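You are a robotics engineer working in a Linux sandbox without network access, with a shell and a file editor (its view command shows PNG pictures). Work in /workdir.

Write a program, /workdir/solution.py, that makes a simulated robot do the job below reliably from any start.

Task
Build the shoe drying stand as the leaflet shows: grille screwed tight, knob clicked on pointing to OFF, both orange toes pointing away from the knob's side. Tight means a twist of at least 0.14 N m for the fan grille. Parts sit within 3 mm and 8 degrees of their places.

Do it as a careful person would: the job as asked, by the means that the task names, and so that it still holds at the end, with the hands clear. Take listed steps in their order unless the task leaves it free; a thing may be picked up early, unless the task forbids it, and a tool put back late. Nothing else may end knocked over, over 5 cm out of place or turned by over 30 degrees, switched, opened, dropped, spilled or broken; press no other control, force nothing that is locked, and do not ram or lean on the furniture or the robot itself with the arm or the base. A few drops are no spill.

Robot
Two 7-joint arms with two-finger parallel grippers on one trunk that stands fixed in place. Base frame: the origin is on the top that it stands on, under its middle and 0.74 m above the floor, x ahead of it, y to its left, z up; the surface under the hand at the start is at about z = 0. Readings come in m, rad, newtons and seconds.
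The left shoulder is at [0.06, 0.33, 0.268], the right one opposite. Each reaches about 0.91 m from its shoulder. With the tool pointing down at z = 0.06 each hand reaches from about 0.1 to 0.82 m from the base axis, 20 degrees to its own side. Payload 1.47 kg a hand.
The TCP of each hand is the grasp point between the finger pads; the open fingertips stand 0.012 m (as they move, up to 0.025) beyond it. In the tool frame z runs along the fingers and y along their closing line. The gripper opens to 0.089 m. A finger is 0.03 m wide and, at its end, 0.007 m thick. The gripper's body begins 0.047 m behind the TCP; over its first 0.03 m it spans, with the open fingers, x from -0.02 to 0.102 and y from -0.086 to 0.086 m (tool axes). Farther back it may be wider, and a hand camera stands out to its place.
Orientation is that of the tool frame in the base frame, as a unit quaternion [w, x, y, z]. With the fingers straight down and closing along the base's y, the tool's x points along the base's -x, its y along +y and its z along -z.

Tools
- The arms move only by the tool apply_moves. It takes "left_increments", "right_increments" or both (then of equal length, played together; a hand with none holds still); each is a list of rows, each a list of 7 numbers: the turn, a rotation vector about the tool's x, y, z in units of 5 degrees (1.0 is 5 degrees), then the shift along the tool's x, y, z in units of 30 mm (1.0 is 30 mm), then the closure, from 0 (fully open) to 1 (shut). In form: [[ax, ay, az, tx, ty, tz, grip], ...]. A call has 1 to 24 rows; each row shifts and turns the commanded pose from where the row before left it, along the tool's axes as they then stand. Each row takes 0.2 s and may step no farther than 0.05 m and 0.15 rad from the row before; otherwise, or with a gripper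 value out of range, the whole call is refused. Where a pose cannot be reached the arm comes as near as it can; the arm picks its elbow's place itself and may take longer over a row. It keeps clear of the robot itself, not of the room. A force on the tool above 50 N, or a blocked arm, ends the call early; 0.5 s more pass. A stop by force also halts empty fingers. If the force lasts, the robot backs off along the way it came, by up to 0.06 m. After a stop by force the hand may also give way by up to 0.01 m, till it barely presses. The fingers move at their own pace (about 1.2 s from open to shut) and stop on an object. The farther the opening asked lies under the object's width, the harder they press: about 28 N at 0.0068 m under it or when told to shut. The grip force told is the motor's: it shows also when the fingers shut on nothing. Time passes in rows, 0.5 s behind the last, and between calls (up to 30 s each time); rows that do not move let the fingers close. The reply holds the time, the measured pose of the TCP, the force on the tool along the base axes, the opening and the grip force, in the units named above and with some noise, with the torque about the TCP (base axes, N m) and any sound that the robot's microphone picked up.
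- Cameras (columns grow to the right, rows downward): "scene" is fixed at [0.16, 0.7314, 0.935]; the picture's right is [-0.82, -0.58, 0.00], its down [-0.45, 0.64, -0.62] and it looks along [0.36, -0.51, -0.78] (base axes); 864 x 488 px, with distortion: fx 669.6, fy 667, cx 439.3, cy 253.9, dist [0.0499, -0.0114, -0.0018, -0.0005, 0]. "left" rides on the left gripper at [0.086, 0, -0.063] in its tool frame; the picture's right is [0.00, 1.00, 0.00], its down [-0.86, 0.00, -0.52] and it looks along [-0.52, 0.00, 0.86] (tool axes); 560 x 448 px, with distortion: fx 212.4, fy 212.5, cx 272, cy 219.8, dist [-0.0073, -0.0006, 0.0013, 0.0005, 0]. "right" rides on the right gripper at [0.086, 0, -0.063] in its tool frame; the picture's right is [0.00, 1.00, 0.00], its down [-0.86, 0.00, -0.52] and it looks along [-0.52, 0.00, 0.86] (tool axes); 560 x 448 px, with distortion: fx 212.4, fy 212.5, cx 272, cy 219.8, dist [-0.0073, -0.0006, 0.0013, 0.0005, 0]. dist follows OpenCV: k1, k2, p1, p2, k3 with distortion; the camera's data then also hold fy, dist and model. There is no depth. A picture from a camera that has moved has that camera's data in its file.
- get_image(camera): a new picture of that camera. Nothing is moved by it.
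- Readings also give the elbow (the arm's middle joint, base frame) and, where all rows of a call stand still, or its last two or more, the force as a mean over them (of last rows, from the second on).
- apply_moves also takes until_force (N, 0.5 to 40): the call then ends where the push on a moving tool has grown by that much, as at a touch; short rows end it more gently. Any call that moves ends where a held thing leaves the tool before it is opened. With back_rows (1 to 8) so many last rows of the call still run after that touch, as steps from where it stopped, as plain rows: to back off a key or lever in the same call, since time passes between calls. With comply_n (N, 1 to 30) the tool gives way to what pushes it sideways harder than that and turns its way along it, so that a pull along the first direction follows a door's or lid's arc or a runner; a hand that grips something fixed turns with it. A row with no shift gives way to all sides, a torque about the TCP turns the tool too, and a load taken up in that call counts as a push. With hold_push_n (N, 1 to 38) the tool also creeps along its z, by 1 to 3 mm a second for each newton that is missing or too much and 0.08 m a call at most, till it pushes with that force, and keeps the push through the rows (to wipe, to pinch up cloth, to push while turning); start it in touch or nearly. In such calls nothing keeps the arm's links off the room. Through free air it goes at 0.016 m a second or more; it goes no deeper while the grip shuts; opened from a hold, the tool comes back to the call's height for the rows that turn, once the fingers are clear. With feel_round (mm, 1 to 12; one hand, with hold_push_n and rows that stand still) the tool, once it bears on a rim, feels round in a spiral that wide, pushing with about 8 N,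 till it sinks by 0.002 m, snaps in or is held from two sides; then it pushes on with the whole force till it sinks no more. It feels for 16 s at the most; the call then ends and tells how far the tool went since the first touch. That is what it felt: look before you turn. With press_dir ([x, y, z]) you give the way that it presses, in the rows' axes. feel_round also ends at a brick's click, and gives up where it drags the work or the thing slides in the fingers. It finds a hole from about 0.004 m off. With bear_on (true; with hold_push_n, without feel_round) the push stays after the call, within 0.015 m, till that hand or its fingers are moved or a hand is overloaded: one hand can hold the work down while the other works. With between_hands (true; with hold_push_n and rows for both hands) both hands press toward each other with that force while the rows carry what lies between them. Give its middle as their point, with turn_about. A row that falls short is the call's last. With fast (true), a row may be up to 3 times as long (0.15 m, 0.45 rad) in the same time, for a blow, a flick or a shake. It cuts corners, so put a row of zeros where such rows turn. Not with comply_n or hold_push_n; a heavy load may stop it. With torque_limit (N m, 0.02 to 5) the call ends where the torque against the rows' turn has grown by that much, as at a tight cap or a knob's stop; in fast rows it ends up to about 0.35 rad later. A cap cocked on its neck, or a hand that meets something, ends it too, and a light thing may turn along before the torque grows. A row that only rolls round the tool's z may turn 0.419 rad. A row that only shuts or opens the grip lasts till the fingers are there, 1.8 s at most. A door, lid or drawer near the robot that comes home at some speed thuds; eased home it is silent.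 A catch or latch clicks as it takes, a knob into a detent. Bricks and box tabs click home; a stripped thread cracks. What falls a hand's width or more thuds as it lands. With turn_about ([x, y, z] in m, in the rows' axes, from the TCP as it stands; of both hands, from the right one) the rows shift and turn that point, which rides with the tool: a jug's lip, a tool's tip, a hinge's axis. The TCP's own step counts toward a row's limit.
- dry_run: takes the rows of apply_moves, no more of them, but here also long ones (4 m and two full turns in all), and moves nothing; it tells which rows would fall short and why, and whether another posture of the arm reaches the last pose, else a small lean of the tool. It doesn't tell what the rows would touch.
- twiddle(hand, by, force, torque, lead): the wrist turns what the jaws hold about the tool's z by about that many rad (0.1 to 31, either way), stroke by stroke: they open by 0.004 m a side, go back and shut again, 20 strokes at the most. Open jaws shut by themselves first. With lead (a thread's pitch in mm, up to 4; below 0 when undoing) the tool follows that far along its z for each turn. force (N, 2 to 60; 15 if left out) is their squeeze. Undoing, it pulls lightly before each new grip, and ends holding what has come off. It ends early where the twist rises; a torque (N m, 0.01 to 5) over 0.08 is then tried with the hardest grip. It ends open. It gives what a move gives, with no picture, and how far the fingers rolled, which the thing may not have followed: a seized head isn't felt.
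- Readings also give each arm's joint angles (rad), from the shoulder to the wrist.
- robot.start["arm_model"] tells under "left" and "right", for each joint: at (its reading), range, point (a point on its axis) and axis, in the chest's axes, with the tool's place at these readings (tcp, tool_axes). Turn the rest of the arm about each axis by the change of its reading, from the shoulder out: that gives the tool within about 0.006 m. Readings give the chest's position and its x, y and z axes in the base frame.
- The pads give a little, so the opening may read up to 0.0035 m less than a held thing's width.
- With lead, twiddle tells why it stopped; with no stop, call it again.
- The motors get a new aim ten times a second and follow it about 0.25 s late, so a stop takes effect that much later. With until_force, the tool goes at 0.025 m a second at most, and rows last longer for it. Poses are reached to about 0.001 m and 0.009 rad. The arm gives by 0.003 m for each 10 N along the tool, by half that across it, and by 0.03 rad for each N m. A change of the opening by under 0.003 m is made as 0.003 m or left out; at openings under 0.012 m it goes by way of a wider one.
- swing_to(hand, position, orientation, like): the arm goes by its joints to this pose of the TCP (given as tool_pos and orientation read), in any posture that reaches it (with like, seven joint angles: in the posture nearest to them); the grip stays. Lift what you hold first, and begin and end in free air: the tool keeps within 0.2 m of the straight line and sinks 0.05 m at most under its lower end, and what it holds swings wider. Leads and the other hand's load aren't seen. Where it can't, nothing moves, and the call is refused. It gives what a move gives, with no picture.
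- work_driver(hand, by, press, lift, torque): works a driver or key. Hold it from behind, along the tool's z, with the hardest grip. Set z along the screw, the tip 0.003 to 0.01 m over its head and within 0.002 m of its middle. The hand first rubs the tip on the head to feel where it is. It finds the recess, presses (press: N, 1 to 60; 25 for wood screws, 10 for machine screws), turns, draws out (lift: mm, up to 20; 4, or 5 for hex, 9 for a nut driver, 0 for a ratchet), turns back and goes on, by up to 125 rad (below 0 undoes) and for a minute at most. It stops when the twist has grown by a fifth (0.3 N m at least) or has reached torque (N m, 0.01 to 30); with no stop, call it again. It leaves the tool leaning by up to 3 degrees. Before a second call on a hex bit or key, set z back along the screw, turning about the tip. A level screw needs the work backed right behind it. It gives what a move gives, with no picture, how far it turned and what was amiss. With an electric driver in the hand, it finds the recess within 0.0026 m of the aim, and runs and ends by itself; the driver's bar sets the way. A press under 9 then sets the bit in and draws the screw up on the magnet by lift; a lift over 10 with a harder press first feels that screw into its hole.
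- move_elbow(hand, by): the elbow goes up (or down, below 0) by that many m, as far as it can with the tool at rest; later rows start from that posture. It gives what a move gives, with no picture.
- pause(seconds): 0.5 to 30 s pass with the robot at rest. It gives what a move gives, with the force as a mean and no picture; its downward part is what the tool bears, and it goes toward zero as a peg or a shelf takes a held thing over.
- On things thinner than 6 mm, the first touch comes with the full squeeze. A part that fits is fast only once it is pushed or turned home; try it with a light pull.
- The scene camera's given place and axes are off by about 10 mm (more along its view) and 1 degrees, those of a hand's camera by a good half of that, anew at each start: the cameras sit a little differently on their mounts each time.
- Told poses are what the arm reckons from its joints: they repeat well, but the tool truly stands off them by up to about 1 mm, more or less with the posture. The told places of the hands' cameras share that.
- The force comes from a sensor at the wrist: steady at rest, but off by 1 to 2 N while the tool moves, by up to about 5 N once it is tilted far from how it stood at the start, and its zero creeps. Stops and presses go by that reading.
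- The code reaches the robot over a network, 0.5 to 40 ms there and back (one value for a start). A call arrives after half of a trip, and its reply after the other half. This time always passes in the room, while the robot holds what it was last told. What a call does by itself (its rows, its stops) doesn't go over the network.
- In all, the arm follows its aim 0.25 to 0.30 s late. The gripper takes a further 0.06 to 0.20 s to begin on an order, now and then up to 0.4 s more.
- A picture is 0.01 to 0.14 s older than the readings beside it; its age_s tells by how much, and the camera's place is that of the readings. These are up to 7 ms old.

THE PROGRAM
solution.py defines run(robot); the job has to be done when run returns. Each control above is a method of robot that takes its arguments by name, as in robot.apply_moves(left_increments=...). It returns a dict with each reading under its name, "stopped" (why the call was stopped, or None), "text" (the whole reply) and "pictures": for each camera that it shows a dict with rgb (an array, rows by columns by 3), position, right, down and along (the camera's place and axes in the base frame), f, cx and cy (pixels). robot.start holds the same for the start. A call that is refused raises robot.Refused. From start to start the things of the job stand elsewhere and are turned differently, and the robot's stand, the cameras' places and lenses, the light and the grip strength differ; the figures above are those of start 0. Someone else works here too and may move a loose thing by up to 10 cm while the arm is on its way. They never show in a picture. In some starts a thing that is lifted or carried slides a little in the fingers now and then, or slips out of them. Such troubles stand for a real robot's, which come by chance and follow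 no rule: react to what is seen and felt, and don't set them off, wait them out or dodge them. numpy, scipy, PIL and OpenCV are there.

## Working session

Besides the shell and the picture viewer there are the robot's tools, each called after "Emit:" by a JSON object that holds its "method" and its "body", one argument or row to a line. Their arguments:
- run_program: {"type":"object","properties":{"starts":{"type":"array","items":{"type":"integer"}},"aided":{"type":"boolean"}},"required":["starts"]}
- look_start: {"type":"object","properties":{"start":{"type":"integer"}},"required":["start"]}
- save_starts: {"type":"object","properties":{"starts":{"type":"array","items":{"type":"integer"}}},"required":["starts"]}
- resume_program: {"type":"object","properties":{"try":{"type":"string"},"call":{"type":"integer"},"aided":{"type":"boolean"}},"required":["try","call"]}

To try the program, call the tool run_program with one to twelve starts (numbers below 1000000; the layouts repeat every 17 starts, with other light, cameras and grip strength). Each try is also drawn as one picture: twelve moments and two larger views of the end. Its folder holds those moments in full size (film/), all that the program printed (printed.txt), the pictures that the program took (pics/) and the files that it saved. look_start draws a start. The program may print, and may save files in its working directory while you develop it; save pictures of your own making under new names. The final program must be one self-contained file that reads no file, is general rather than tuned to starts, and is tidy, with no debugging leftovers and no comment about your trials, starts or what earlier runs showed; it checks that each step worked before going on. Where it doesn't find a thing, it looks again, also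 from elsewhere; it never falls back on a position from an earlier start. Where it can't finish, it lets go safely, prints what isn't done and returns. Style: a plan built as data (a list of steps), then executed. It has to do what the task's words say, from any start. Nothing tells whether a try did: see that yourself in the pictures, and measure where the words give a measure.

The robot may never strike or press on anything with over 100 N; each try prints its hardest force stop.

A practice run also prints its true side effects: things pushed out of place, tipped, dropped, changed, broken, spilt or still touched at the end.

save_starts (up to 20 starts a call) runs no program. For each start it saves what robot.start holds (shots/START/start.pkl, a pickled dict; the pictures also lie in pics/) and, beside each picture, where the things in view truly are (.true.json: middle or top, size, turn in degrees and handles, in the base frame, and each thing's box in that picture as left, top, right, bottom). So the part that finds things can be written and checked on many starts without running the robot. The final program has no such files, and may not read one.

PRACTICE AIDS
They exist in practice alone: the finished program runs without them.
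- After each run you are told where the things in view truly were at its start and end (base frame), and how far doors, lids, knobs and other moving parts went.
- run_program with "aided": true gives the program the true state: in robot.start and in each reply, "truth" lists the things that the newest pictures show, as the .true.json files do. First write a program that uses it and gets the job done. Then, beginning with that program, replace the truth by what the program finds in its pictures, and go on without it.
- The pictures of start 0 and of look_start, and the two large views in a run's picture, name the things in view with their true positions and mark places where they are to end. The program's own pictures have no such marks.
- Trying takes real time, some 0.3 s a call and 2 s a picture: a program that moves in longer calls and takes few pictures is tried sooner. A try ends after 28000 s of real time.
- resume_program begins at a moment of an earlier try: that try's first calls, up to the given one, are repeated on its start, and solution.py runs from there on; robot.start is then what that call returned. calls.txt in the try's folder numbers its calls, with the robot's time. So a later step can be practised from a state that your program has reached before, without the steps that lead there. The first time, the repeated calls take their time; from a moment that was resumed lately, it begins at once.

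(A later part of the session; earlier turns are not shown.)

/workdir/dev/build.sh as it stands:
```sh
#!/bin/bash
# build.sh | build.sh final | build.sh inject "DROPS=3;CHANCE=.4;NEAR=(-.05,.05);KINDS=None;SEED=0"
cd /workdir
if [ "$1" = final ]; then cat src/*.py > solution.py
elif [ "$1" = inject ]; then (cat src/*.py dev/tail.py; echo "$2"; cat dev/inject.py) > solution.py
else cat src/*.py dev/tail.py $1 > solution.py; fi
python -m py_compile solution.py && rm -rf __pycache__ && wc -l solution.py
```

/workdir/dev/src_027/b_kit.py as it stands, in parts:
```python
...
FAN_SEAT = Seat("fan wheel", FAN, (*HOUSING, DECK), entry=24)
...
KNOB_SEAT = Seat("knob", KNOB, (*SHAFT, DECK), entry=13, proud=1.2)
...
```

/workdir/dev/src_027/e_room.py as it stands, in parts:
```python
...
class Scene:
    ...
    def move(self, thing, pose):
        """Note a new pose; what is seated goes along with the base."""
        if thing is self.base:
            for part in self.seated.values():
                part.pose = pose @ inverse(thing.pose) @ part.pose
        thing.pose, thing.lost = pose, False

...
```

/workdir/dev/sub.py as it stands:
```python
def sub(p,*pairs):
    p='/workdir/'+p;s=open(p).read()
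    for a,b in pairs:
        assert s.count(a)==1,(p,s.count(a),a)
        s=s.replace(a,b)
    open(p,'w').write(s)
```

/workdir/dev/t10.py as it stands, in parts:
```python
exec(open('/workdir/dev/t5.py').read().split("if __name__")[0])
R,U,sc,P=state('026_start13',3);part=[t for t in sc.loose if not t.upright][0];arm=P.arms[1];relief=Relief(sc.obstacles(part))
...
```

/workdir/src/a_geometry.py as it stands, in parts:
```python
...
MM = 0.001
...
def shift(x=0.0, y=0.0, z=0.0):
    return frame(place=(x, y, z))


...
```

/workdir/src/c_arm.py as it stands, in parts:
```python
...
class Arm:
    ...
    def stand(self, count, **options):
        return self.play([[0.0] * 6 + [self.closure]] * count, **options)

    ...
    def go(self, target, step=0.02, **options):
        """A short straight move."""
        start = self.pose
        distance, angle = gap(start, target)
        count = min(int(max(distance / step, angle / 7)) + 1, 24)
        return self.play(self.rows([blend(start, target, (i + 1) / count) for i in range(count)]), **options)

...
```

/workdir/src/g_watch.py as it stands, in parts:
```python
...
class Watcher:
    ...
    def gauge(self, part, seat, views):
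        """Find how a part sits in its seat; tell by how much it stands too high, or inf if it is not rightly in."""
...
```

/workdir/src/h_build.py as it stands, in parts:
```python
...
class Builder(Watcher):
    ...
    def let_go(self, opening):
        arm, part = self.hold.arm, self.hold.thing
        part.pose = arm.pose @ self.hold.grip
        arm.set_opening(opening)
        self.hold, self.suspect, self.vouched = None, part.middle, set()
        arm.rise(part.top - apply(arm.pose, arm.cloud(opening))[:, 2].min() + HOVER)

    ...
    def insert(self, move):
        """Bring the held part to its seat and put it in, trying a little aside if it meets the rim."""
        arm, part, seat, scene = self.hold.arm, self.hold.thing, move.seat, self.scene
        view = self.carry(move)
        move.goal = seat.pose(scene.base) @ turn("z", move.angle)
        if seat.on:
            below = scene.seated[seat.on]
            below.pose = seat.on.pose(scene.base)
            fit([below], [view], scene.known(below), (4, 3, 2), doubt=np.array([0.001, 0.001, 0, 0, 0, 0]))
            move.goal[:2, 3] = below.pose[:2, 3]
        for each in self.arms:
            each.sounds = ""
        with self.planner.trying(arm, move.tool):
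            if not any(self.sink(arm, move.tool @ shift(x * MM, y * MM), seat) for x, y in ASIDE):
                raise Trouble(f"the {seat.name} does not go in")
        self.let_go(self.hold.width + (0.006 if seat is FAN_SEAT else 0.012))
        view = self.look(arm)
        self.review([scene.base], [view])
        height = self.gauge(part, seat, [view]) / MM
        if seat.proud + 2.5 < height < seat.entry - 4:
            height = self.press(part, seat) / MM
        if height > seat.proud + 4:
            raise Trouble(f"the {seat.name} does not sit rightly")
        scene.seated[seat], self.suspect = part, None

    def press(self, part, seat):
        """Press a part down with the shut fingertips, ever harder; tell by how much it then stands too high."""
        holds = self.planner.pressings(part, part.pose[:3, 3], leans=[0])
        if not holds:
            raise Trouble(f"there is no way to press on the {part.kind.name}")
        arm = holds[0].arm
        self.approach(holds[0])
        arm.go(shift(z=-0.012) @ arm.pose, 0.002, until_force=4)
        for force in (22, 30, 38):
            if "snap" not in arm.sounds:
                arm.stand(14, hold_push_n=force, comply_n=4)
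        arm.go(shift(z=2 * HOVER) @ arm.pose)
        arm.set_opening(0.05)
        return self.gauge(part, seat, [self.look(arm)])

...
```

```bash
cd /workdir && grep -h -E "gauge grille" runs/02[14679]*/trace.txt | awk '{print $4}' | sort -n | tr '\n' ' '; echo; grep -h -E "gauge knob" runs/02[14679]*/trace.txt | awk '{print $4}' | sort -n | tr '\n' ' '; echo; for r in runs/029*; do grep -A9 "PRESS knob" $r/trace.txt | grep hold_push | tail -1 | cut -c1-170; done; cat > /tmp/e.py <<'EOF'
import sys,re; sys.path.insert(0,'/workdir/dev')
from sub import sub
sub('src/h_build.py',('''        self.let_go(self.hold.width + (0.006 if seat is FAN_SEAT else 0.012))
''','''        felt = (arm.pose - move.tool)[2, 3] / MM
        self.let_go(self.hold.width + (0.006 if seat is FAN_SEAT else 0.012))
'''),('''        height = self.gauge(part, seat, [view]) / MM
        if seat.proud + 2.5''','''        seen = self.gauge(part, seat, [view]) / MM
        height = np.clip(felt, seen - 3, seen)      # a picture from above tells heights only roughly
        if seat.proud + 2.5'''),('''        if height > seat.proud + 4:
''','''        if height > seat.proud + 5:
'''))
EOF
python /tmp/e.py; cat dev/inject.py
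```

```text
-0.4 -0.1 0.0 inf inf 0.1 0.1 0.2 0.3 0.3 0.4 0.4 0.4 0.5 0.5 0.6 0.6 0.7 0.8 0.9 1.0 1.0 1.0 1.1 1.4 1.4 1.4 1.4 1.5 1.5 1.5 1.6 1.6 1.6 2.0 4.4 4.6 5.0 5.1 5.2 5.3 5.4 5.6 5.6 5.8 5.9 6.0 6.1 6.1 6.2 6.2 6.2 6.3 6.3 6.3 6.5 6.5 6.5 6.6 6.7 6.7 7.0 7.0 7.2 7.3 7.6 7.7 8.2 
-0.4 -0.2 -0.2 -0.2 -0.1 0.0 0.0 0.1 0.1 0.1 0.2 0.3 0.4 0.4 0.5 0.5 0.6 0.9 1.0 1.0 1.1 1.1 1.1 1.2 1.3 1.3 1.4 1.4 1.4 1.4 1.4 1.4 1.4 1.4 1.4 1.4 1.5 1.7 1.8 1.8 1.8 1.8 1.8 1.8 1.8 1.9 1.9 2.0 2.1 2.1 2.1 2.2 2.2 2.2 2.4 2.5 2.7 2.7 2.7 2.8 2.8 2.9 3.1 3.2 3.2 3.3 4.3 
    #286 r {'hold_push_n': 22, 'comply_n': 4} z=0.0949 F=[-3.3, -3.0, 21.8] M=[-0.07, 0.08, 0.03] w=0.0 heard: snap
    #223 r {'hold_push_n': 14, 'comply_n': 2} z=0.1045 F=[0.2, -1.0, 14.3] M=[-0.18, 0.33, 0.03] w=0.012
    #278 r {'hold_push_n': 30, 'comply_n': 4} z=0.0959 F=[-2.4, -1.0, 29.7] M=[-0.11, 0.18, -0.01] w=0.0 heard: snap
    #176 r {'hold_push_n': 22, 'comply_n': 4} z=0.0949 F=[-2.6, -0.6, 21.1] M=[-0.15, 0.22, 0.01] w=0.0 heard: snap
    #262 r {'hold_push_n': 14, 'comply_n': 2} z=0.1052 F=[-1.3, 0.1, 10.9] M=[0.01, 0.02, 0.02] w=0.012
    #272 r {'hold_push_n': 12, 'comply_n': 2} z=0.1113 F=[0.0, 0.2, 6.4] M=[0.01, -0.06, -0.01] w=0.0119
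    #268 r {'hold_push_n': 30, 'comply_n': 4} z=0.0945 F=[-2.5, -1.2, 29.6] M=[0.01, 0.1, -0.01] w=0.0 heard: snap
    #298 r {'hold_push_n': 30, 'comply_n': 4} z=0.0942 F=[-3.0, -0.4, 29.2] M=[-0.14, 0.14, -0.02] w=0.0 heard: snap
    #242 r {'hold_push_n': 30, 'comply_n': 4} z=0.0941 F=[-2.9, -1.6, 29.5] M=[-0.04, 0.08, -0.01] w=0.0 heard: snap
    #367 l {'hold_push_n': 22, 'comply_n': 4} z=0.095 F=[-3.3, 1.4, 22.3] M=[0.16, 0.2, 0.01] w=0.0 heard: snap


# practice only: open the fingers somewhere on the way
import os as _os
_rng=None; _left=[DROPS]
_follow=Arm.follow; _carry=Builder.carry; _plan={}
def _carry2(s,move):
    global _rng
    if _rng is None: _rng=np.random.default_rng(int(abs(s.scene.base.pose[0,3])*1e6)+SEED)
    _plan.clear()
    if move.seat and _left[0]>0 and _rng.random()<CHANCE and (KINDS is None or move.seat.kind.name in KINDS):
        _plan.update(b=s,arm=move.hold.arm,near=_rng.uniform(*NEAR),skip=_rng.integers(0,3),move=move)
    try: return _carry(s,move)
    finally: _plan.clear()
def _follow2(s,waypoints,**o):
    if _plan and _plan['arm'] is s and len(waypoints)>2 and np.ptp(s.poses(waypoints)[:,:2,3],axis=0).max()>.03:
        P=s.poses(waypoints); k=np.flatnonzero(beside(_plan['b'].scene.base.pose,P[:,:3,3])<=max(_plan['near'],0))
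        if len(k):
            k=min(k[0]+(_plan['skip'] if _plan['near']<=0 else 0),len(P)-1,20); rows=s.rows(list(P[:k+1])); w=_plan['move'].hold.width
            c=float(1-(w+.008)/FULL_OPENING)
            for r in rows[-2:]: r[6]=c
            s.play(rows+[[0.]*6+[c]]); s.stand(1); _left[0]-=1
            _tr('### DROP',_plan['move'].seat.name,'at',apply(inverse(_plan['b'].scene.base.pose),s.pose[:3,3]).round(3)); print('drop',_plan['move'].seat.name,end=': '); _plan.clear()
            raise Trouble('injected')
    return _follow(s,waypoints,**o)
Builder.carry=_carry2; Arm.follow=_follow2
_update=Watcher.update; _U=[]
def _update2(s,views):
    sc=s.scene; before=[(t.kind.name,t.pose,t.lost) for t in sc.things]; seated=[(SEATS.index(k),sc.things.index(p)) for k,p in sc.seated.items()]
    _update(s,views)
    _U.append(dict(before=before,seated=seated,after=[(t.pose,t.lost) for t in sc.things],pics=list(range(_rec.pics-len(views)+1,_rec.pics+1)),table=np.packbits(sc.table)))
    _pk.dump(_U,open('updates.pkl','wb'))
    for t,(n,p,l) in zip(sc.things,before):
        if t.lost: _tr(f'   U{len(_U)-1} still lost',n)
        elif l or gap(p,t.pose)[0]>.004: _tr(f'   U{len(_U)-1} found',n,'in base',apply(inverse(sc.base.pose),t.middle).round(3),'tilt',round(np.degrees(np.arccos(np.clip(t.pose[2,2],-1,1)))),f'sup {_support(t,best_views(t,views,sc.known(t),4),sc.known(t))[0]:.2f}',_err(t))
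Watcher.update=_update2
```

```bash
cd /workdir && grep -h "heard: snap" runs/0*/trace.txt | sed -E "s/.*hold_push_n': ([0-9]+).*/\1/" | sort | uniq -c; grep -h -o -E "heard: .*" runs/02*/trace.txt | cut -c1-40 | sort | uniq -c | sort -rn | head; cat > /tmp/e.py <<'EOF'
import sys,re; sys.path.insert(0,'/workdir/dev')
from sub import sub
sub('src/h_build.py',('''                arm.stand(14, hold_push_n=force, comply_n=4)
''','''                arm.stand(14, hold_push_n=force, comply_n=4)
        if seat is KNOB_SEAT and "snap" not in arm.sounds:
            arm.go(shift(z=-0.002) @ arm.pose)      # the arm's give makes a few newtons more of this
'''))
EOF
python /tmp/e.py; dev/build.sh inject "DROPS=4;CHANCE=.35;NEAR=(-.05,.15);KINDS=None;SEED=2"
```

```text
      1 14
      2 21
     18 22
      2 24
     26 30
      4 31
      6 38
     41 heard: snap
     29 heard: thud
      9 heard: thud the held thing left the tool
      2 heard: thud, thud
      1 heard: snap it sank and bears again, or 
2340 solution.py
```

Emit:
{"method": "run_program", "body": {
  "starts": [119,120,121,122,123,124,125,126],
  "aided": true
}}

```text
start 119: the program ran to its end; ended at 662 s after 315 calls; force stops 0; side effects: none; picture: runs/030_start119/film.png
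truly, at the start (base frame, m): drying stand base middle [0.504, 0.044, 0.039], turned -97.0 degrees; long air duct middle [0.301, 0.311, 0.048], turned 38.0 degrees; long air duct middle [0.218, -0.067, 0.048], turned 143.0 degrees; long air duct middle [0.503, 0.373, 0.048], turned -61.0 degrees; long air duct middle [0.246, -0.208, 0.048], turned 141.0 degrees; short air duct middle [0.447, 0.265, 0.036], turned 178.0 degrees; shoe nozzle middle [0.363, 0.02, 0.029], turned 158.0 degrees; glove paddle middle [0.584, 0.39, 0.04], turned -71.0 degrees; short air duct middle [0.448, -0.169, 0.036], turned -86.0 degrees; shoe nozzle middle [0.466, -0.321, 0.029], turned 21.0 degrees; glove paddle middle [0.334, -0.183, 0.04], turned -9.0 degrees; fan wheel middle [0.412, 0.41, 0.017], turned 48.0 degrees; odor filter middle [0.347, -0.09, 0.023], turned 68.0 degrees; fan grille middle [0.166, 0.112, 0.011], turned 49.0 degrees; timer knob middle [0.312, 0.119, 0.009], turned 160.0 degrees
truly, at the end (base frame, m): drying stand base middle [0.504, 0.044, 0.039], turned -97.0 degrees; long air duct middle [0.31, 0.307, 0.048], turned 43.0 degrees; long air duct middle [0.218, -0.067, 0.048], turned 143.0 degrees; long air duct middle [0.503, 0.373, 0.048], turned -61.0 degrees; long air duct middle [0.246, -0.208, 0.048], turned 141.0 degrees; short air duct middle [0.447, 0.265, 0.036], turned 178.0 degrees; shoe nozzle middle [0.363, 0.02, 0.029], turned 158.0 degrees; glove paddle middle [0.584, 0.39, 0.04], turned -71.0 degrees; short air duct middle [0.448, -0.169, 0.036], turned -86.0 degrees; shoe nozzle middle [0.466, -0.321, 0.029], turned 21.0 degrees; glove paddle middle [0.334, -0.183, 0.04], turned -9.0 degrees; fan wheel middle [0.472, 0.048, 0.069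], turned 128.0 degrees; odor filter middle [0.347, -0.09, 0.023], turned 68.0 degrees; fan grille middle [0.377, 0.574, 0.011], turned 89.0 degrees; timer knob middle [0.312, 0.119, 0.009], turned 160.0 degrees
drop fan wheel: Trouble at 'put the fan wheel on its pin': injected
Trouble at 'put the fan wheel on its pin': the fingers did not shut rightly on the fan wheel
Trouble at 'lay out the parts that are hard to get at': the fingers did not shut rightly on the fan wheel
Trouble at 'set the grille on the housing': there is no way to take the grille
Trouble at 'set the grille on the housing': there is no way to take the grille
Trouble at 'set the grille on the housing': there is no way to take the grille
Trouble at 'set the grille on the housing': there is no way to take the grille
Trouble at 'set the grille on the housing': there is no way to take the grille
Trouble at 'set the grille on the housing': there is no way to take the grille
Trouble at 'set the grille on the housing': there is no way to take the grille
Trouble at 'set the grille on the housing': there is no way to take the grille
Not done: set the grille on the housing; screw the grille tight; set the knob on its shaft; point the knob to OFF; click the knob on; see that the knob still points to OFF; put the filter in its slot; put the long ducts on the base; put the short ducts on the rear long ducts; put the nozzles on the short ducts, toes away from the knob's side; put the paddles on the front long ducts; check the stand; take the hands away
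CHECK worst 539.4 mm 180 deg; grille [-510.6 -158.6  -71.1] yaw 0 tilt 180; knob [-121.  -154.7  -52. ] yaw -103 tilt 0; filter [ 224.1 -103.5  -52. ] yaw -15 tilt 0; rear long duct [-264.4  -87.1  -52.4] yaw 36 tilt 0; rear long duct [  83.  -316.3  -52.4] yaw -30 tilt 0; front long duct [-196.4   -1.1  -52.4] yaw 36 tilt 0; front long duct [  15.  -230.3  -52.4] yaw -30 tilt 0; short duct [-150.4 -129.5 -131.9] yaw 5 tilt 0; short duct [ 156.2  -75.6 -131.9] yaw 11 tilt 0; nozzle [ 103.  -197.2 -187.1] yaw -105 tilt 0; nozzle [ -21.  -197.2 -187.1] yaw -105 tilt 0; paddle [-223.2   77.2 -132. ] yaw 26 tilt 0; paddle [ 116.  -101.1 -132. ] yaw 88 tilt 0
elbow 0.40 t=662 cpu 287s calls 314 pics 76

start 120: the program ran to its end; ended at 1924 s after 1029 calls; force stops 0; side effects: none; picture: runs/030_start120/film.png
truly, at the start (base frame, m): drying stand base middle [0.564, -0.054, 0.039], turned -91.0 degrees; long air duct middle [0.597, 0.277, 0.048], turned -13.0 degrees; long air duct middle [0.329, -0.096, 0.048], turned 147.0 degrees; long air duct middle [0.607, 0.366, 0.048], turned -63.0 degrees; long air duct middle [0.613, -0.374, 0.048], turned 39.0 degrees; short air duct middle [0.52, 0.186, 0.036], turned -15.0 degrees; shoe nozzle middle [0.383, 0.008, 0.029], turned 1.0 degrees; glove paddle middle [0.507, 0.296, 0.04], turned -89.0 degrees; short air duct middle [0.431, -0.462, 0.036], turned -151.0 degrees; shoe nozzle middle [0.39, -0.25, 0.029], turned -86.0 degrees; glove paddle middle [0.654, -0.284, 0.04], turned 70.0 degrees; fan wheel middle [0.756, -0.114, 0.017], turned 122.0 degrees; odor filter middle [0.621, 0.184, 0.023], turned 147.0 degrees; fan grille middle [0.406, 0.266, 0.011], turned 110.0 degrees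; timer knob middle [0.501, -0.356, 0.009], turned 128.0 degrees
truly, at the end (base frame, m): drying stand base middle [0.564, -0.054, 0.039], turned -91.0 degrees; long air duct middle [0.612, 0.008, 0.1], turned -1.0 degrees; long air duct middle [0.608, -0.117, 0.1], turned 89.0 degrees; long air duct middle [0.527, 0.077, 0.1], turned -91.0 degrees; long air duct middle [0.521, -0.182, 0.1], turned -1.0 degrees; short air duct middle [0.612, 0.008, 0.168], turned -2.0 degrees; shoe nozzle middle [0.622, -0.118, 0.216], turned -91.0 degrees; glove paddle middle [0.526, 0.077, 0.172], turned -91.0 degrees; short air duct middle [0.608, -0.117, 0.168], turned -91.0 degrees; shoe nozzle middle [0.627, 0.008, 0.216], turned -92.0 degrees; glove paddle middle [0.52, -0.182, 0.172], turned 88.0 degrees; fan wheel middle [0.532, -0.053, 0.069], turned -153.0 degrees; odor filter middle [0.53, 0.019, 0.075], turned 89.0 degrees; fan grille middle [0.532, -0.053, 0.082], turned 29.0 degrees; timer knob middle [0.517, -0.123, 0.061], turned -90.0 degrees
drop fan wheel: Trouble at 'put the fan wheel on its pin': injected
Trouble at 'put the fan wheel on its pin': the fingers did not shut rightly on the fan wheel
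drop fan wheel: Trouble at 'put the fan wheel on its pin': injected
drop knob: Trouble at 'set the knob on its shaft': injected
drop front long duct: Trouble at 'put the long ducts on the base': injected
The stand is built.
CHECK worst 2.2 mm 1 deg
elbow 0.37 t=1924 cpu 301s calls 1028 pics 197

start 121: the program ran to its end; ended at 1307 s after 736 calls; force stops 0; side effects: none; picture: runs/030_start121/film.png
truly, at the start (base frame, m): drying stand base middle [0.606, -0.025, 0.039], turned -88.0 degrees; long air duct middle [0.565, 0.358, 0.048], turned 48.0 degrees; long air duct middle [0.778, -0.128, 0.048], turned -165.0 degrees; long air duct middle [0.337, 0.296, 0.048], turned 44.0 degrees; long air duct middle [0.642, -0.24, 0.048], turned -127.0 degrees; short air duct middle [0.728, 0.25, 0.036], turned -154.0 degrees; shoe nozzle middle [0.615, 0.244, 0.029], turned -100.0 degrees; glove paddle middle [0.389, 0.148, 0.04], turned 16.0 degrees; short air duct middle [0.703, -0.413, 0.036], turned -41.0 degrees; shoe nozzle middle [0.563, -0.267, 0.029], turned -166.0 degrees; glove paddle middle [0.36, -0.326, 0.04], turned 77.0 degrees; fan wheel middle [0.442, 0.069, 0.017], turned -108.0 degrees; odor filter middle [0.626, -0.339, 0.023], turned -105.0 degrees; fan grille middle [0.288, -0.074, 0.011], turned 149.0 degrees; timer knob middle [0.47, -0.05, 0.009], turned 98.0 degrees
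truly, at the end (base frame, m): drying stand base middle [0.584, -0.029, 0.039], turned -89.0 degrees; long air duct middle [0.542, 0.1, 0.1], turned 91.0 degrees; long air duct middle [0.631, -0.09, 0.1], turned -179.0 degrees; long air duct middle [0.629, 0.034, 0.1], turned 91.0 degrees; long air duct middle [0.546, -0.16, 0.1], turned -179.0 degrees; short air duct middle [0.629, 0.034, 0.168], turned -89.0 degrees; shoe nozzle middle [0.644, 0.035, 0.216], turned -89.0 degrees; glove paddle middle [0.542, 0.1, 0.172], turned -89.0 degrees; short air duct middle [0.631, -0.091, 0.168], turned 1.0 degrees; shoe nozzle middle [0.645, -0.091, 0.216], turned -89.0 degrees; glove paddle middle [0.546, -0.16, 0.172], turned 91.0 degrees; fan wheel middle [0.552, -0.03, 0.069], turned -114.0 degrees; odor filter middle [0.547, 0.042, 0.075], turned 90.0 degrees; fan grille middle [0.552, -0.029, 0.082], turned 123.0 degrees; timer knob middle [0.54, -0.1, 0.061], turned -88.0 degrees
drop grille: Trouble at 'set the grille on the housing': injected
drop grille: Trouble at 'set the grille on the housing': injected
drop knob: Trouble at 'set the knob on its shaft': injected
drop filter: Trouble at 'put the filter in its slot': injected
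The stand is built.
CHECK worst 1.3 mm 1 deg
elbow 0.35 t=1307 cpu 174s calls 735 pics 137

start 122: the program ran to its end; ended at 1593 s after 816 calls; force stops 0; side effects: none; picture: runs/030_start122/film.png
truly, at the start (base frame, m): drying stand base middle [0.49, 0.05, 0.039], turned -90.0 degrees; long air duct middle [0.66, -0.021, 0.048], turned -147.0 degrees; long air duct middle [0.471, -0.164, 0.048], turned -87.0 degrees; long air duct middle [0.351, 0.2, 0.048], turned 124.0 degrees; long air duct middle [0.346, -0.033, 0.048], turned 80.0 degrees; short air duct middle [0.305, 0.325, 0.036], turned -13.0 degrees; shoe nozzle middle [0.222, 0.135, 0.029], turned -157.0 degrees; glove paddle middle [0.551, 0.44, 0.04], turned -171.0 degrees; short air duct middle [0.467, -0.25, 0.036], turned 173.0 degrees; shoe nozzle middle [0.72, -0.14, 0.029], turned -26.0 degrees; glove paddle middle [0.617, -0.131, 0.04], turned -151.0 degrees; fan wheel middle [0.326, 0.397, 0.017], turned -64.0 degrees; odor filter middle [0.256, -0.195, 0.023], turned 58.0 degrees; fan grille middle [0.445, 0.356, 0.011], turned 115.0 degrees; timer knob middle [0.324, -0.307, 0.009], turned 16.0 degrees; leaflet middle [0.782, 0.354, 0.133], turned -98.0 degrees
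truly, at the end (base frame, m): drying stand base middle [0.49, 0.05, 0.039], turned -90.0 degrees; long air duct middle [0.45, -0.08, 0.1], turned 180.0 degrees; long air duct middle [0.536, 0.112, 0.1], turned 0.0 degrees; long air duct middle [0.45, 0.18, 0.1], turned 90.0 degrees; long air duct middle [0.536, -0.012, 0.1], turned 180.0 degrees; short air duct middle [0.536, 0.112, 0.168], turned 0.0 degrees; shoe nozzle middle [0.55, 0.113, 0.216], turned -90.0 degrees; glove paddle middle [0.449, -0.079, 0.172], turned 90.0 degrees; short air duct middle [0.535, -0.013, 0.168], turned -180.0 degrees; shoe nozzle middle [0.549, -0.013, 0.216], turned -90.0 degrees; glove paddle middle [0.45, 0.18, 0.172], turned -90.0 degrees; fan wheel middle [0.458, 0.05, 0.069], turned -175.0 degrees; odor filter middle [0.454, 0.121, 0.075], turned 90.0 degrees; fan grille middle [0.458, 0.05, 0.082], turned 79.0 degrees; timer knob middle [0.445, -0.02, 0.061], turned -91.0 degrees
drop front long duct: Trouble at 'put the long ducts on the base': injected
drop nozzle: Trouble at 'put the nozzles on the short ducts, toes away from the knob's side': injected
Trouble at 'put the nozzles on the short ducts, toes away from the knob's side': the fingers did not shut rightly on the nozzle
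drop paddle: Trouble at 'put the paddles on the front long ducts': injected
drop paddle: Trouble at 'put the paddles on the front long ducts': injected
The stand is built.
CHECK worst 1.6 mm 1 deg
elbow 0.40 t=1593 cpu 368s calls 815 pics 150

start 123: the program ran to its end; ended at 2059 s after 1078 calls; force stops 0; side effects: none; picture: runs/030_start123/film.png
truly, at the start (base frame, m): drying stand base middle [0.748, -0.189, 0.039], turned -132.0 degrees; long air duct middle [0.319, 0.074, 0.048], turned -1.0 degrees; long air duct middle [0.5, 0.046, 0.048], turned 155.0 degrees; long air duct middle [0.507, 0.223, 0.048], turned -5.0 degrees; long air duct middle [0.423, -0.169, 0.048], turned 132.0 degrees; short air duct middle [0.443, 0.096, 0.036], turned -177.0 degrees; shoe nozzle middle [0.54, 0.363, 0.029], turned -93.0 degrees; glove paddle middle [0.701, 0.189, 0.04], turned -128.0 degrees; short air duct middle [0.466, -0.361, 0.036], turned 124.0 degrees; shoe nozzle middle [0.516, -0.025, 0.029], turned 119.0 degrees; glove paddle middle [0.502, -0.178, 0.04], turned 5.0 degrees; fan wheel middle [0.356, -0.053, 0.017], turned 5.0 degrees; odor filter middle [0.42, -0.293, 0.023], turned -125.0 degrees; fan grille middle [0.324, -0.14, 0.011], turned 107.0 degrees; timer knob middle [0.464, 0.152, 0.009], turned 52.0 degrees
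truly, at the end (base frame, m): drying stand base middle [0.606, -0.191, 0.039], turned -120.0 degrees; long air duct middle [0.506, -0.284, 0.1], turned -120.0 degrees; long air duct middle [0.614, -0.268, 0.1], turned 60.0 degrees; long air duct middle [0.635, -0.058, 0.1], turned -30.0 degrees; long air duct middle [0.677, -0.16, 0.1], turned 150.0 degrees; short air duct middle [0.614, -0.268, 0.168], turned 60.0 degrees; shoe nozzle middle [0.689, -0.168, 0.216], turned -120.0 degrees; glove paddle middle [0.506, -0.283, 0.172], turned -120.0 degrees; short air duct middle [0.677, -0.16, 0.168], turned -120.0 degrees; shoe nozzle middle [0.626, -0.275, 0.216], turned -120.0 degrees; glove paddle middle [0.635, -0.058, 0.172], turned -120.0 degrees; odor filter middle [0.611, -0.111, 0.075], turned -120.0 degrees; fan grille middle [0.578, -0.175, 0.082], turned 172.0 degrees; timer knob middle [0.532, -0.229, 0.061], turned -122.0 degrees
Trouble at 'have the base within reach': the base is not where it was
Trouble at 'lay out the parts that are hard to get at': the left arm stopped in row 5 (left hand): the held thing left the tool
drop fan wheel: Trouble at 'put the fan wheel on its pin': injected
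drop front long duct: Trouble at 'put the long ducts on the base': injected
drop paddle: Trouble at 'put the paddles on the front long ducts': injected
The stand is built.
CHECK worst 1.5 mm 2 deg
elbow 0.37 t=2059 cpu 427s calls 1077 pics 230

start 124: the program ran to its end; ended at 1183 s after 699 calls; force stops 0; side effects: none; picture: runs/030_start124/film.png
truly, at the start (base frame, m): drying stand base middle [0.587, 0.062, 0.039], turned -89.0 degrees; long air duct middle [0.727, 0.343, 0.048], turned 166.0 degrees; long air duct middle [0.726, -0.099, 0.048], turned -117.0 degrees; long air duct middle [0.733, 0.075, 0.048], turned -47.0 degrees; long air duct middle [0.451, -0.126, 0.048], turned -4.0 degrees; short air duct middle [0.408, 0.435, 0.036], turned 138.0 degrees; shoe nozzle middle [0.439, -0.028, 0.029], turned 53.0 degrees; glove paddle middle [0.536, 0.289, 0.04], turned -155.0 degrees; short air duct middle [0.766, -0.376, 0.036], turned 62.0 degrees; shoe nozzle middle [0.757, -0.209, 0.029], turned -60.0 degrees; glove paddle middle [0.505, -0.273, 0.04], turned -45.0 degrees; fan wheel middle [0.402, 0.253, 0.017], turned 22.0 degrees; odor filter middle [0.303, -0.022, 0.023], turned -45.0 degrees; fan grille middle [0.43, -0.192, 0.011], turned 88.0 degrees; timer knob middle [0.416, 0.141, 0.009], turned -173.0 degrees
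truly, at the end (base frame, m): drying stand base middle [0.575, 0.034, 0.039], turned -86.0 degrees; long air duct middle [0.617, 0.099, 0.1], turned 3.0 degrees; long air duct middle [0.624, -0.025, 0.1], turned -87.0 degrees; long air duct middle [0.527, 0.162, 0.1], turned 94.0 degrees; long air duct middle [0.543, -0.099, 0.1], turned 4.0 degrees; short air duct middle [0.617, 0.099, 0.168], turned 93.0 degrees; shoe nozzle middle [0.631, 0.1, 0.216], turned -87.0 degrees; glove paddle middle [0.526, 0.162, 0.172], turned 94.0 degrees; short air duct middle [0.625, -0.025, 0.168], turned 94.0 degrees; shoe nozzle middle [0.639, -0.024, 0.216], turned -86.0 degrees; glove paddle middle [0.543, -0.099, 0.172], turned 94.0 degrees; fan wheel middle [0.543, 0.032, 0.069], turned 12.0 degrees; odor filter middle [0.534, 0.103, 0.075], turned -86.0 degrees; fan grille middle [0.543, 0.032, 0.082], turned 134.0 degrees; timer knob middle [0.534, -0.039, 0.061], turned -88.0 degrees
drop front long duct: Trouble at 'put the long ducts on the base': injected
drop front long duct: Trouble at 'put the long ducts on the base': injected
drop front long duct: Trouble at 'put the long ducts on the base': injected
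The stand is built.
CHECK worst 1.5 mm 2 deg
elbow 0.35 t=1183 cpu 131s calls 698 pics 131

start 125: the program ran to its end; ended at 1664 s after 932 calls; force stops 0; side effects: none; picture: runs/030_start125/film.png
truly, at the start (base frame, m): drying stand base middle [0.612, 0.025, 0.039], turned -93.0 degrees; long air duct middle [0.504, 0.296, 0.048], turned 66.0 degrees; long air duct middle [0.779, -0.304, 0.048], turned 145.0 degrees; long air duct middle [0.356, 0.315, 0.048], turned 51.0 degrees; long air duct middle [0.859, -0.156, 0.048], turned -134.0 degrees; short air duct middle [0.453, 0.364, 0.036], turned 159.0 degrees; shoe nozzle middle [0.476, 0.153, 0.029], turned 21.0 degrees; glove paddle middle [0.655, 0.343, 0.04], turned 175.0 degrees; short air duct middle [0.807, -0.033, 0.036], turned 153.0 degrees; shoe nozzle middle [0.409, -0.225, 0.029], turned -82.0 degrees; glove paddle middle [0.683, -0.198, 0.04], turned -154.0 degrees; fan wheel middle [0.759, 0.142, 0.017], turned 41.0 degrees; odor filter middle [0.59, -0.288, 0.023], turned 122.0 degrees; fan grille middle [0.405, 0.03, 0.011], turned 74.0 degrees; timer knob middle [0.414, -0.09, 0.009], turned 171.0 degrees
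truly, at the end (base frame, m): drying stand base middle [0.591, 0.019, 0.039], turned -92.0 degrees; long air duct middle [0.556, 0.151, 0.1], turned 88.0 degrees; long air duct middle [0.546, -0.109, 0.1], turned 178.0 degrees; long air duct middle [0.635, -0.044, 0.1], turned 88.0 degrees; long air duct middle [0.64, 0.08, 0.1], turned -92.0 degrees; short air duct middle [0.639, 0.08, 0.168], turned 178.0 degrees; shoe nozzle middle [0.653, 0.08, 0.216], turned -92.0 degrees; glove paddle middle [0.556, 0.151, 0.172], turned 88.0 degrees; short air duct middle [0.635, -0.045, 0.168], turned 178.0 degrees; shoe nozzle middle [0.649, -0.045, 0.216], turned -92.0 degrees; glove paddle middle [0.546, -0.109, 0.172], turned -92.0 degrees; fan wheel middle [0.56, 0.02, 0.069], turned 36.0 degrees; odor filter middle [0.559, 0.093, 0.075], turned -92.0 degrees; fan grille middle [0.56, 0.02, 0.082], turned 109.0 degrees; timer knob middle [0.544, -0.049, 0.061], turned -91.0 degrees
drop knob: Trouble at 'set the knob on its shaft': injected
drop filter: Trouble at 'put the filter in its slot': injected
drop filter: Trouble at 'put the filter in its slot': injected
drop filter: Trouble at 'put the filter in its slot': injected
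The stand is built.
CHECK worst 1.7 mm 1 deg
elbow 0.31 t=1664 cpu 283s calls 931 pics 176

start 126: the program ran to its end; ended at 1588 s after 853 calls; force stops 0; side effects: none; picture: runs/030_start126/film.png
truly, at the start (base frame, m): drying stand base middle [0.455, -0.272, 0.039], turned 118.0 degrees; long air duct middle [0.383, 0.067, 0.048], turned 146.0 degrees; long air duct middle [0.275, -0.424, 0.048], turned 133.0 degrees; long air duct middle [0.712, 0.194, 0.048], turned -57.0 degrees; long air duct middle [0.149, -0.22, 0.048], turned 171.0 degrees; short air duct middle [0.614, 0.122, 0.036], turned -82.0 degrees; shoe nozzle middle [0.587, -0.107, 0.029], turned -144.0 degrees; glove paddle middle [0.398, -0.005, 0.04], turned -117.0 degrees; short air duct middle [0.238, -0.305, 0.036], turned 139.0 degrees; shoe nozzle middle [0.198, -0.116, 0.029], turned -123.0 degrees; glove paddle middle [0.268, -0.064, 0.04], turned 28.0 degrees; fan wheel middle [0.633, 0.041, 0.017], turned 13.0 degrees; odor filter middle [0.5, 0.052, 0.023], turned 42.0 degrees; fan grille middle [0.292, 0.101, 0.011], turned 132.0 degrees; timer knob middle [0.168, -0.389, 0.009], turned 2.0 degrees
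truly, at the end (base frame, m): drying stand base middle [0.455, -0.272, 0.039], turned 118.0 degrees; long air duct middle [0.429, -0.138, 0.1], turned 118.0 degrees; long air duct middle [0.552, -0.367, 0.1], turned -152.0 degrees; long air duct middle [0.385, -0.239, 0.1], turned -62.0 degrees; long air duct middle [0.443, -0.348, 0.1], turned 28.0 degrees; short air duct middle [0.384, -0.239, 0.168], turned -152.0 degrees; shoe nozzle middle [0.372, -0.246, 0.216], turned 118.0 degrees; glove paddle middle [0.429, -0.138, 0.172], turned -62.0 degrees; short air duct middle [0.444, -0.348, 0.168], turned -152.0 degrees; shoe nozzle middle [0.43, -0.354, 0.216], turned 118.0 degrees; glove paddle middle [0.551, -0.367, 0.172], turned 118.0 degrees; fan wheel middle [0.483, -0.257, 0.069], turned -8.0 degrees; odor filter middle [0.521, -0.319, 0.075], turned 118.0 degrees; fan grille middle [0.483, -0.257, 0.082], turned 140.0 degrees; timer knob middle [0.462, -0.189, 0.061], turned 119.0 degrees
Trouble at 'lay out the parts that are hard to get at': the right arm stopped in row 19 (right hand): the held thing left the tool
drop grille: Trouble at 'set the grille on the housing': injected
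drop knob: Trouble at 'set the knob on its shaft': injected
Trouble at 'set the knob on its shaft': the right arm stopped in row 1 (right hand): the held thing left the tool
drop filter: Trouble at 'put the filter in its slot': injected
drop filter: Trouble at 'put the filter in its slot': injected
The stand is built.
CHECK worst 1.4 mm 1 deg
elbow 0.33 t=1588 cpu 237s calls 852 pics 157
```

```bash
cd /workdir; grep -vE "SWING|->" runs/030_start119/trace.txt | cut -c1-170 | head -80
```

```text
SURVEY
TAKE #41 t=63.0 fan wheel left [ 0.36 13.04  0.05 -0.   -0.   16.96] cost 0.0
    held p16 w=0.0133 err=[-0.9 -0.1  0.1] yaw=0 tilt=0 grip [-0.2  0.  47.4]
  INSERT fan wheel [  0.5  -34.25   0.1   -0.14  -0.18 -23.35] home z=0.0994
    #61 l {} z=0.1658 F=[0.2, 0.2, 0.3] M=[-0.03, 0.03, -0.01] w=0.0223 heard: thud
### DROP fan wheel at [-0.187 -0.042  0.166]
!!! TROUBLE #62 p16 injected
LOOK AT [0.49 0.24 0.17]
   U0 found fan wheel in base [-0.29   0.018  0.016] tilt 127 sup 0.69 err=[ 0.2  1.9 -0. ] yaw=0 tilt=127
TAKE #72 t=126.9 fan wheel left [   0.5     0.21    0.04   -9.32   17.7  -152.22] cost 5.2
    held p21 w=0.0409 err=[ 0.6  2.  -0. ] yaw=0 tilt=127 grip [11.5  0.  14.9]
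  SETDOWN [ 0.48 27.96  0.04 -0.6  16.99  2.04]
    regauge p22 sup=0.67  err=[-2.   0.2  0.9] yaw=0 tilt=90
    #89 l {'until_force': 3} z=0.0389 F=[0.2, -0.1, 0.4] M=[-0.02, 0.08, -0.01] w=0.0409 force
LOOK AT [0.48 0.55 0.02]
      refit grille p26 n1 0.25/98 err=[-3.8 -2.1  0.1] yaw=0 tilt=0
      refit grille p26 n1 0.27/98 err=[-5.3 -5.3  0.1] yaw=0 tilt=0
   U1 still lost grille
   U1 found fan wheel in base [-0.499 -0.089  0.022] tilt 90 sup 0.43 err=[-1.1  0.6  0.9] yaw=0 tilt=90
SURVEY
LOOK AT [ 0.45 -0.02  0.  ]
   U2 found grille in base [-0.027 -0.346  0.011] tilt 180 sup 0.67 err=[-1.8  0.6  0.1] yaw=0 tilt=0
TAKE #154 t=299.3 fan wheel left [  0.44  27.83   0.05   1.45 -49.98   1.67] cost 1.9
!!! TROUBLE #168 p45 the fingers did not shut rightly on the fan wheel
LOOK AT [0.48 0.55 0.02]
   U3 found fan wheel in base [-0.501 -0.086  0.022] tilt 90 sup 0.49 err=[-0.4  0.3  0.9] yaw=0 tilt=90
TAKE #180 t=365.2 grille left [  0.25 -63.99   0.03  -9.76  28.37  18.99] cost 1.2
    held p50 w=0.0592 err=[-0.9  0.5  0.1] yaw=0 tilt=0 grip [-2.   0.   7.4]
  SETDOWN [  0.42  18.84   0.04  11.19 -58.95  11.58]
    regauge p51 sup=0.83 SLID [-0.1 -0.  -1.7  0.  -0.  -0. ] err=[-1.8  0.1 -0.8] yaw=0 tilt=90
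      refit long duct p51 n1 0.10/63 err=[ 0.7 -3.5  0.4] yaw=-10.4 tilt=0
    #195 l {'until_force': 3} z=0.0339 F=[-0.5, 1.0, 1.5] M=[-0.15, 0.09, -0.16] w=0.0592 force
LOOK AT [0.48 0.47 0.03]
   U4 found long duct in base [-0.236 -0.227  0.048] tilt 0 sup 0.75 err=[-2.2 -0.6  0.4] yaw=-0.1 tilt=0
   U4 found grille in base [-0.423 -0.079  0.03 ] tilt 90 sup 0.73 err=[-0.2  0.5  0.1] yaw=0 tilt=90
TAKE #209 t=430.7 fan wheel left [  0.45  27.9    0.05   0.91 -49.99   1.05] cost 7.4
!!! TROUBLE #218 p56 the fingers did not shut rightly on the fan wheel
LOOK AT [0.48 0.55 0.02]
   U5 found fan wheel in base [-0.502 -0.083  0.022] tilt 90 sup 0.53 err=[-1.5  0.7  0.9] yaw=0 tilt=90
TAKE #230 t=473.6 grille left [ 0.45 19.44  0.05 -7.97 39.2  11.49] cost 2.2
      refit grille p61 n1 0.25/657 err=[0.3 0.3 0.1] yaw=0 tilt=90
      refit grille p61 n1 0.16/665 err=[3.1 0.8 0.1] yaw=0 tilt=90
    held p61 w=0.0589 err=[-0.2  0.5  0.1] yaw=0 tilt=90 grip [-3.4  0.  33.3]
  SETDOWN [  0.38  39.72   0.02 -27.76 -41.59 -33.72]
    regauge p62 sup=0.40 SLID [-7.8 -0.   3.4  0.   5.3  0. ] err=[-2.5 -0.5 -6.7] yaw=0 tilt=180
LOOK AT [0.37 0.58 0.01]
   U6 found grille in base [-0.511 -0.191  0.011] tilt 180 sup 0.73 err=[-0.7  0.8  0.1] yaw=0 tilt=180
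TAKE #259 t=535.3 fan wheel left [  0.47  27.89   0.03   2.96 -59.93   2.83] cost 5.4
    held p67 w=0.0412 err=[-2.3 -0.5  0.9] yaw=0 tilt=90 grip [ 7.   0.  25.9]
  SETDOWN [ 0.34 16.91  0.03 -3.7  29.77  7.09]
    regauge p68 sup=0.51  err=[1.  0.9 1.4] yaw=0 tilt=1
    #274 l {'until_force': 3} z=0.0284 F=[1.2, 0.3, 0.1] M=[-0.07, 0.2, -0.02] w=0.0412 force
LOOK AT [0.38 0.43 0.02]
   U7 found fan wheel in base [-0.361 -0.175  0.017] tilt 0 sup 0.62 err=[-0.5  0.7  0.1] yaw=0 tilt=0
TAKE #285 t=584.0 fan wheel left [ 0.33 16.79  0.05 -0.    0.   -1.79] cost 0.0
    held p74 w=0.0136 err=[-1.7  0.1  0.1] yaw=0 tilt=0 grip [-0.2  0.2 48.8]
  INSERT fan wheel [  0.5  -34.24   0.1    0.01  -0.11  14.42] home z=0.1008
    regauge p75 sup=0.51  err=[-1.5  0.9 -0.6] yaw=0 tilt=0
    #305 l {'until_force': 6} z=0.1243 F=[1.0, 0.1, 0.0] M=[-0.01, 0.16, 0.0] w=0.0136 force
    #306 l {'hold_push_n': 12, 'comply_n': 2} z=0.1006 F=[-2.6, 1.3, 10.6] M=[0.04, 0.31, -0.07] w=0.0136
    #308 l {'hold_push_n': 14, 'comply_n': 2} z=0.1005 F=[-1.3, 1.9, 14.3] M=[0.0, 0.25, -0.04] w=0.0136
    gauge fan wheel p76 1.9 sup=0.88 err=[0.4 0.9 2. ] yaw=0 tilt=0
!!! TROUBLE #312 p76 there is no way to take the grille
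!!! TROUBLE #312 p76 there is no way to take the grille
!!! TROUBLE #312 p76 there is no way to take the grille
!!! TROUBLE #312 p76 there is no way to take the grille
!!! TROUBLE #312 p76 there is no way to take the grille
!!! TROUBLE #312 p76 there is no way to take the grille
!!! TROUBLE #312 p76 there is no way to take the grille
!!! TROUBLE #312 p76 there is no way to take the grille
```

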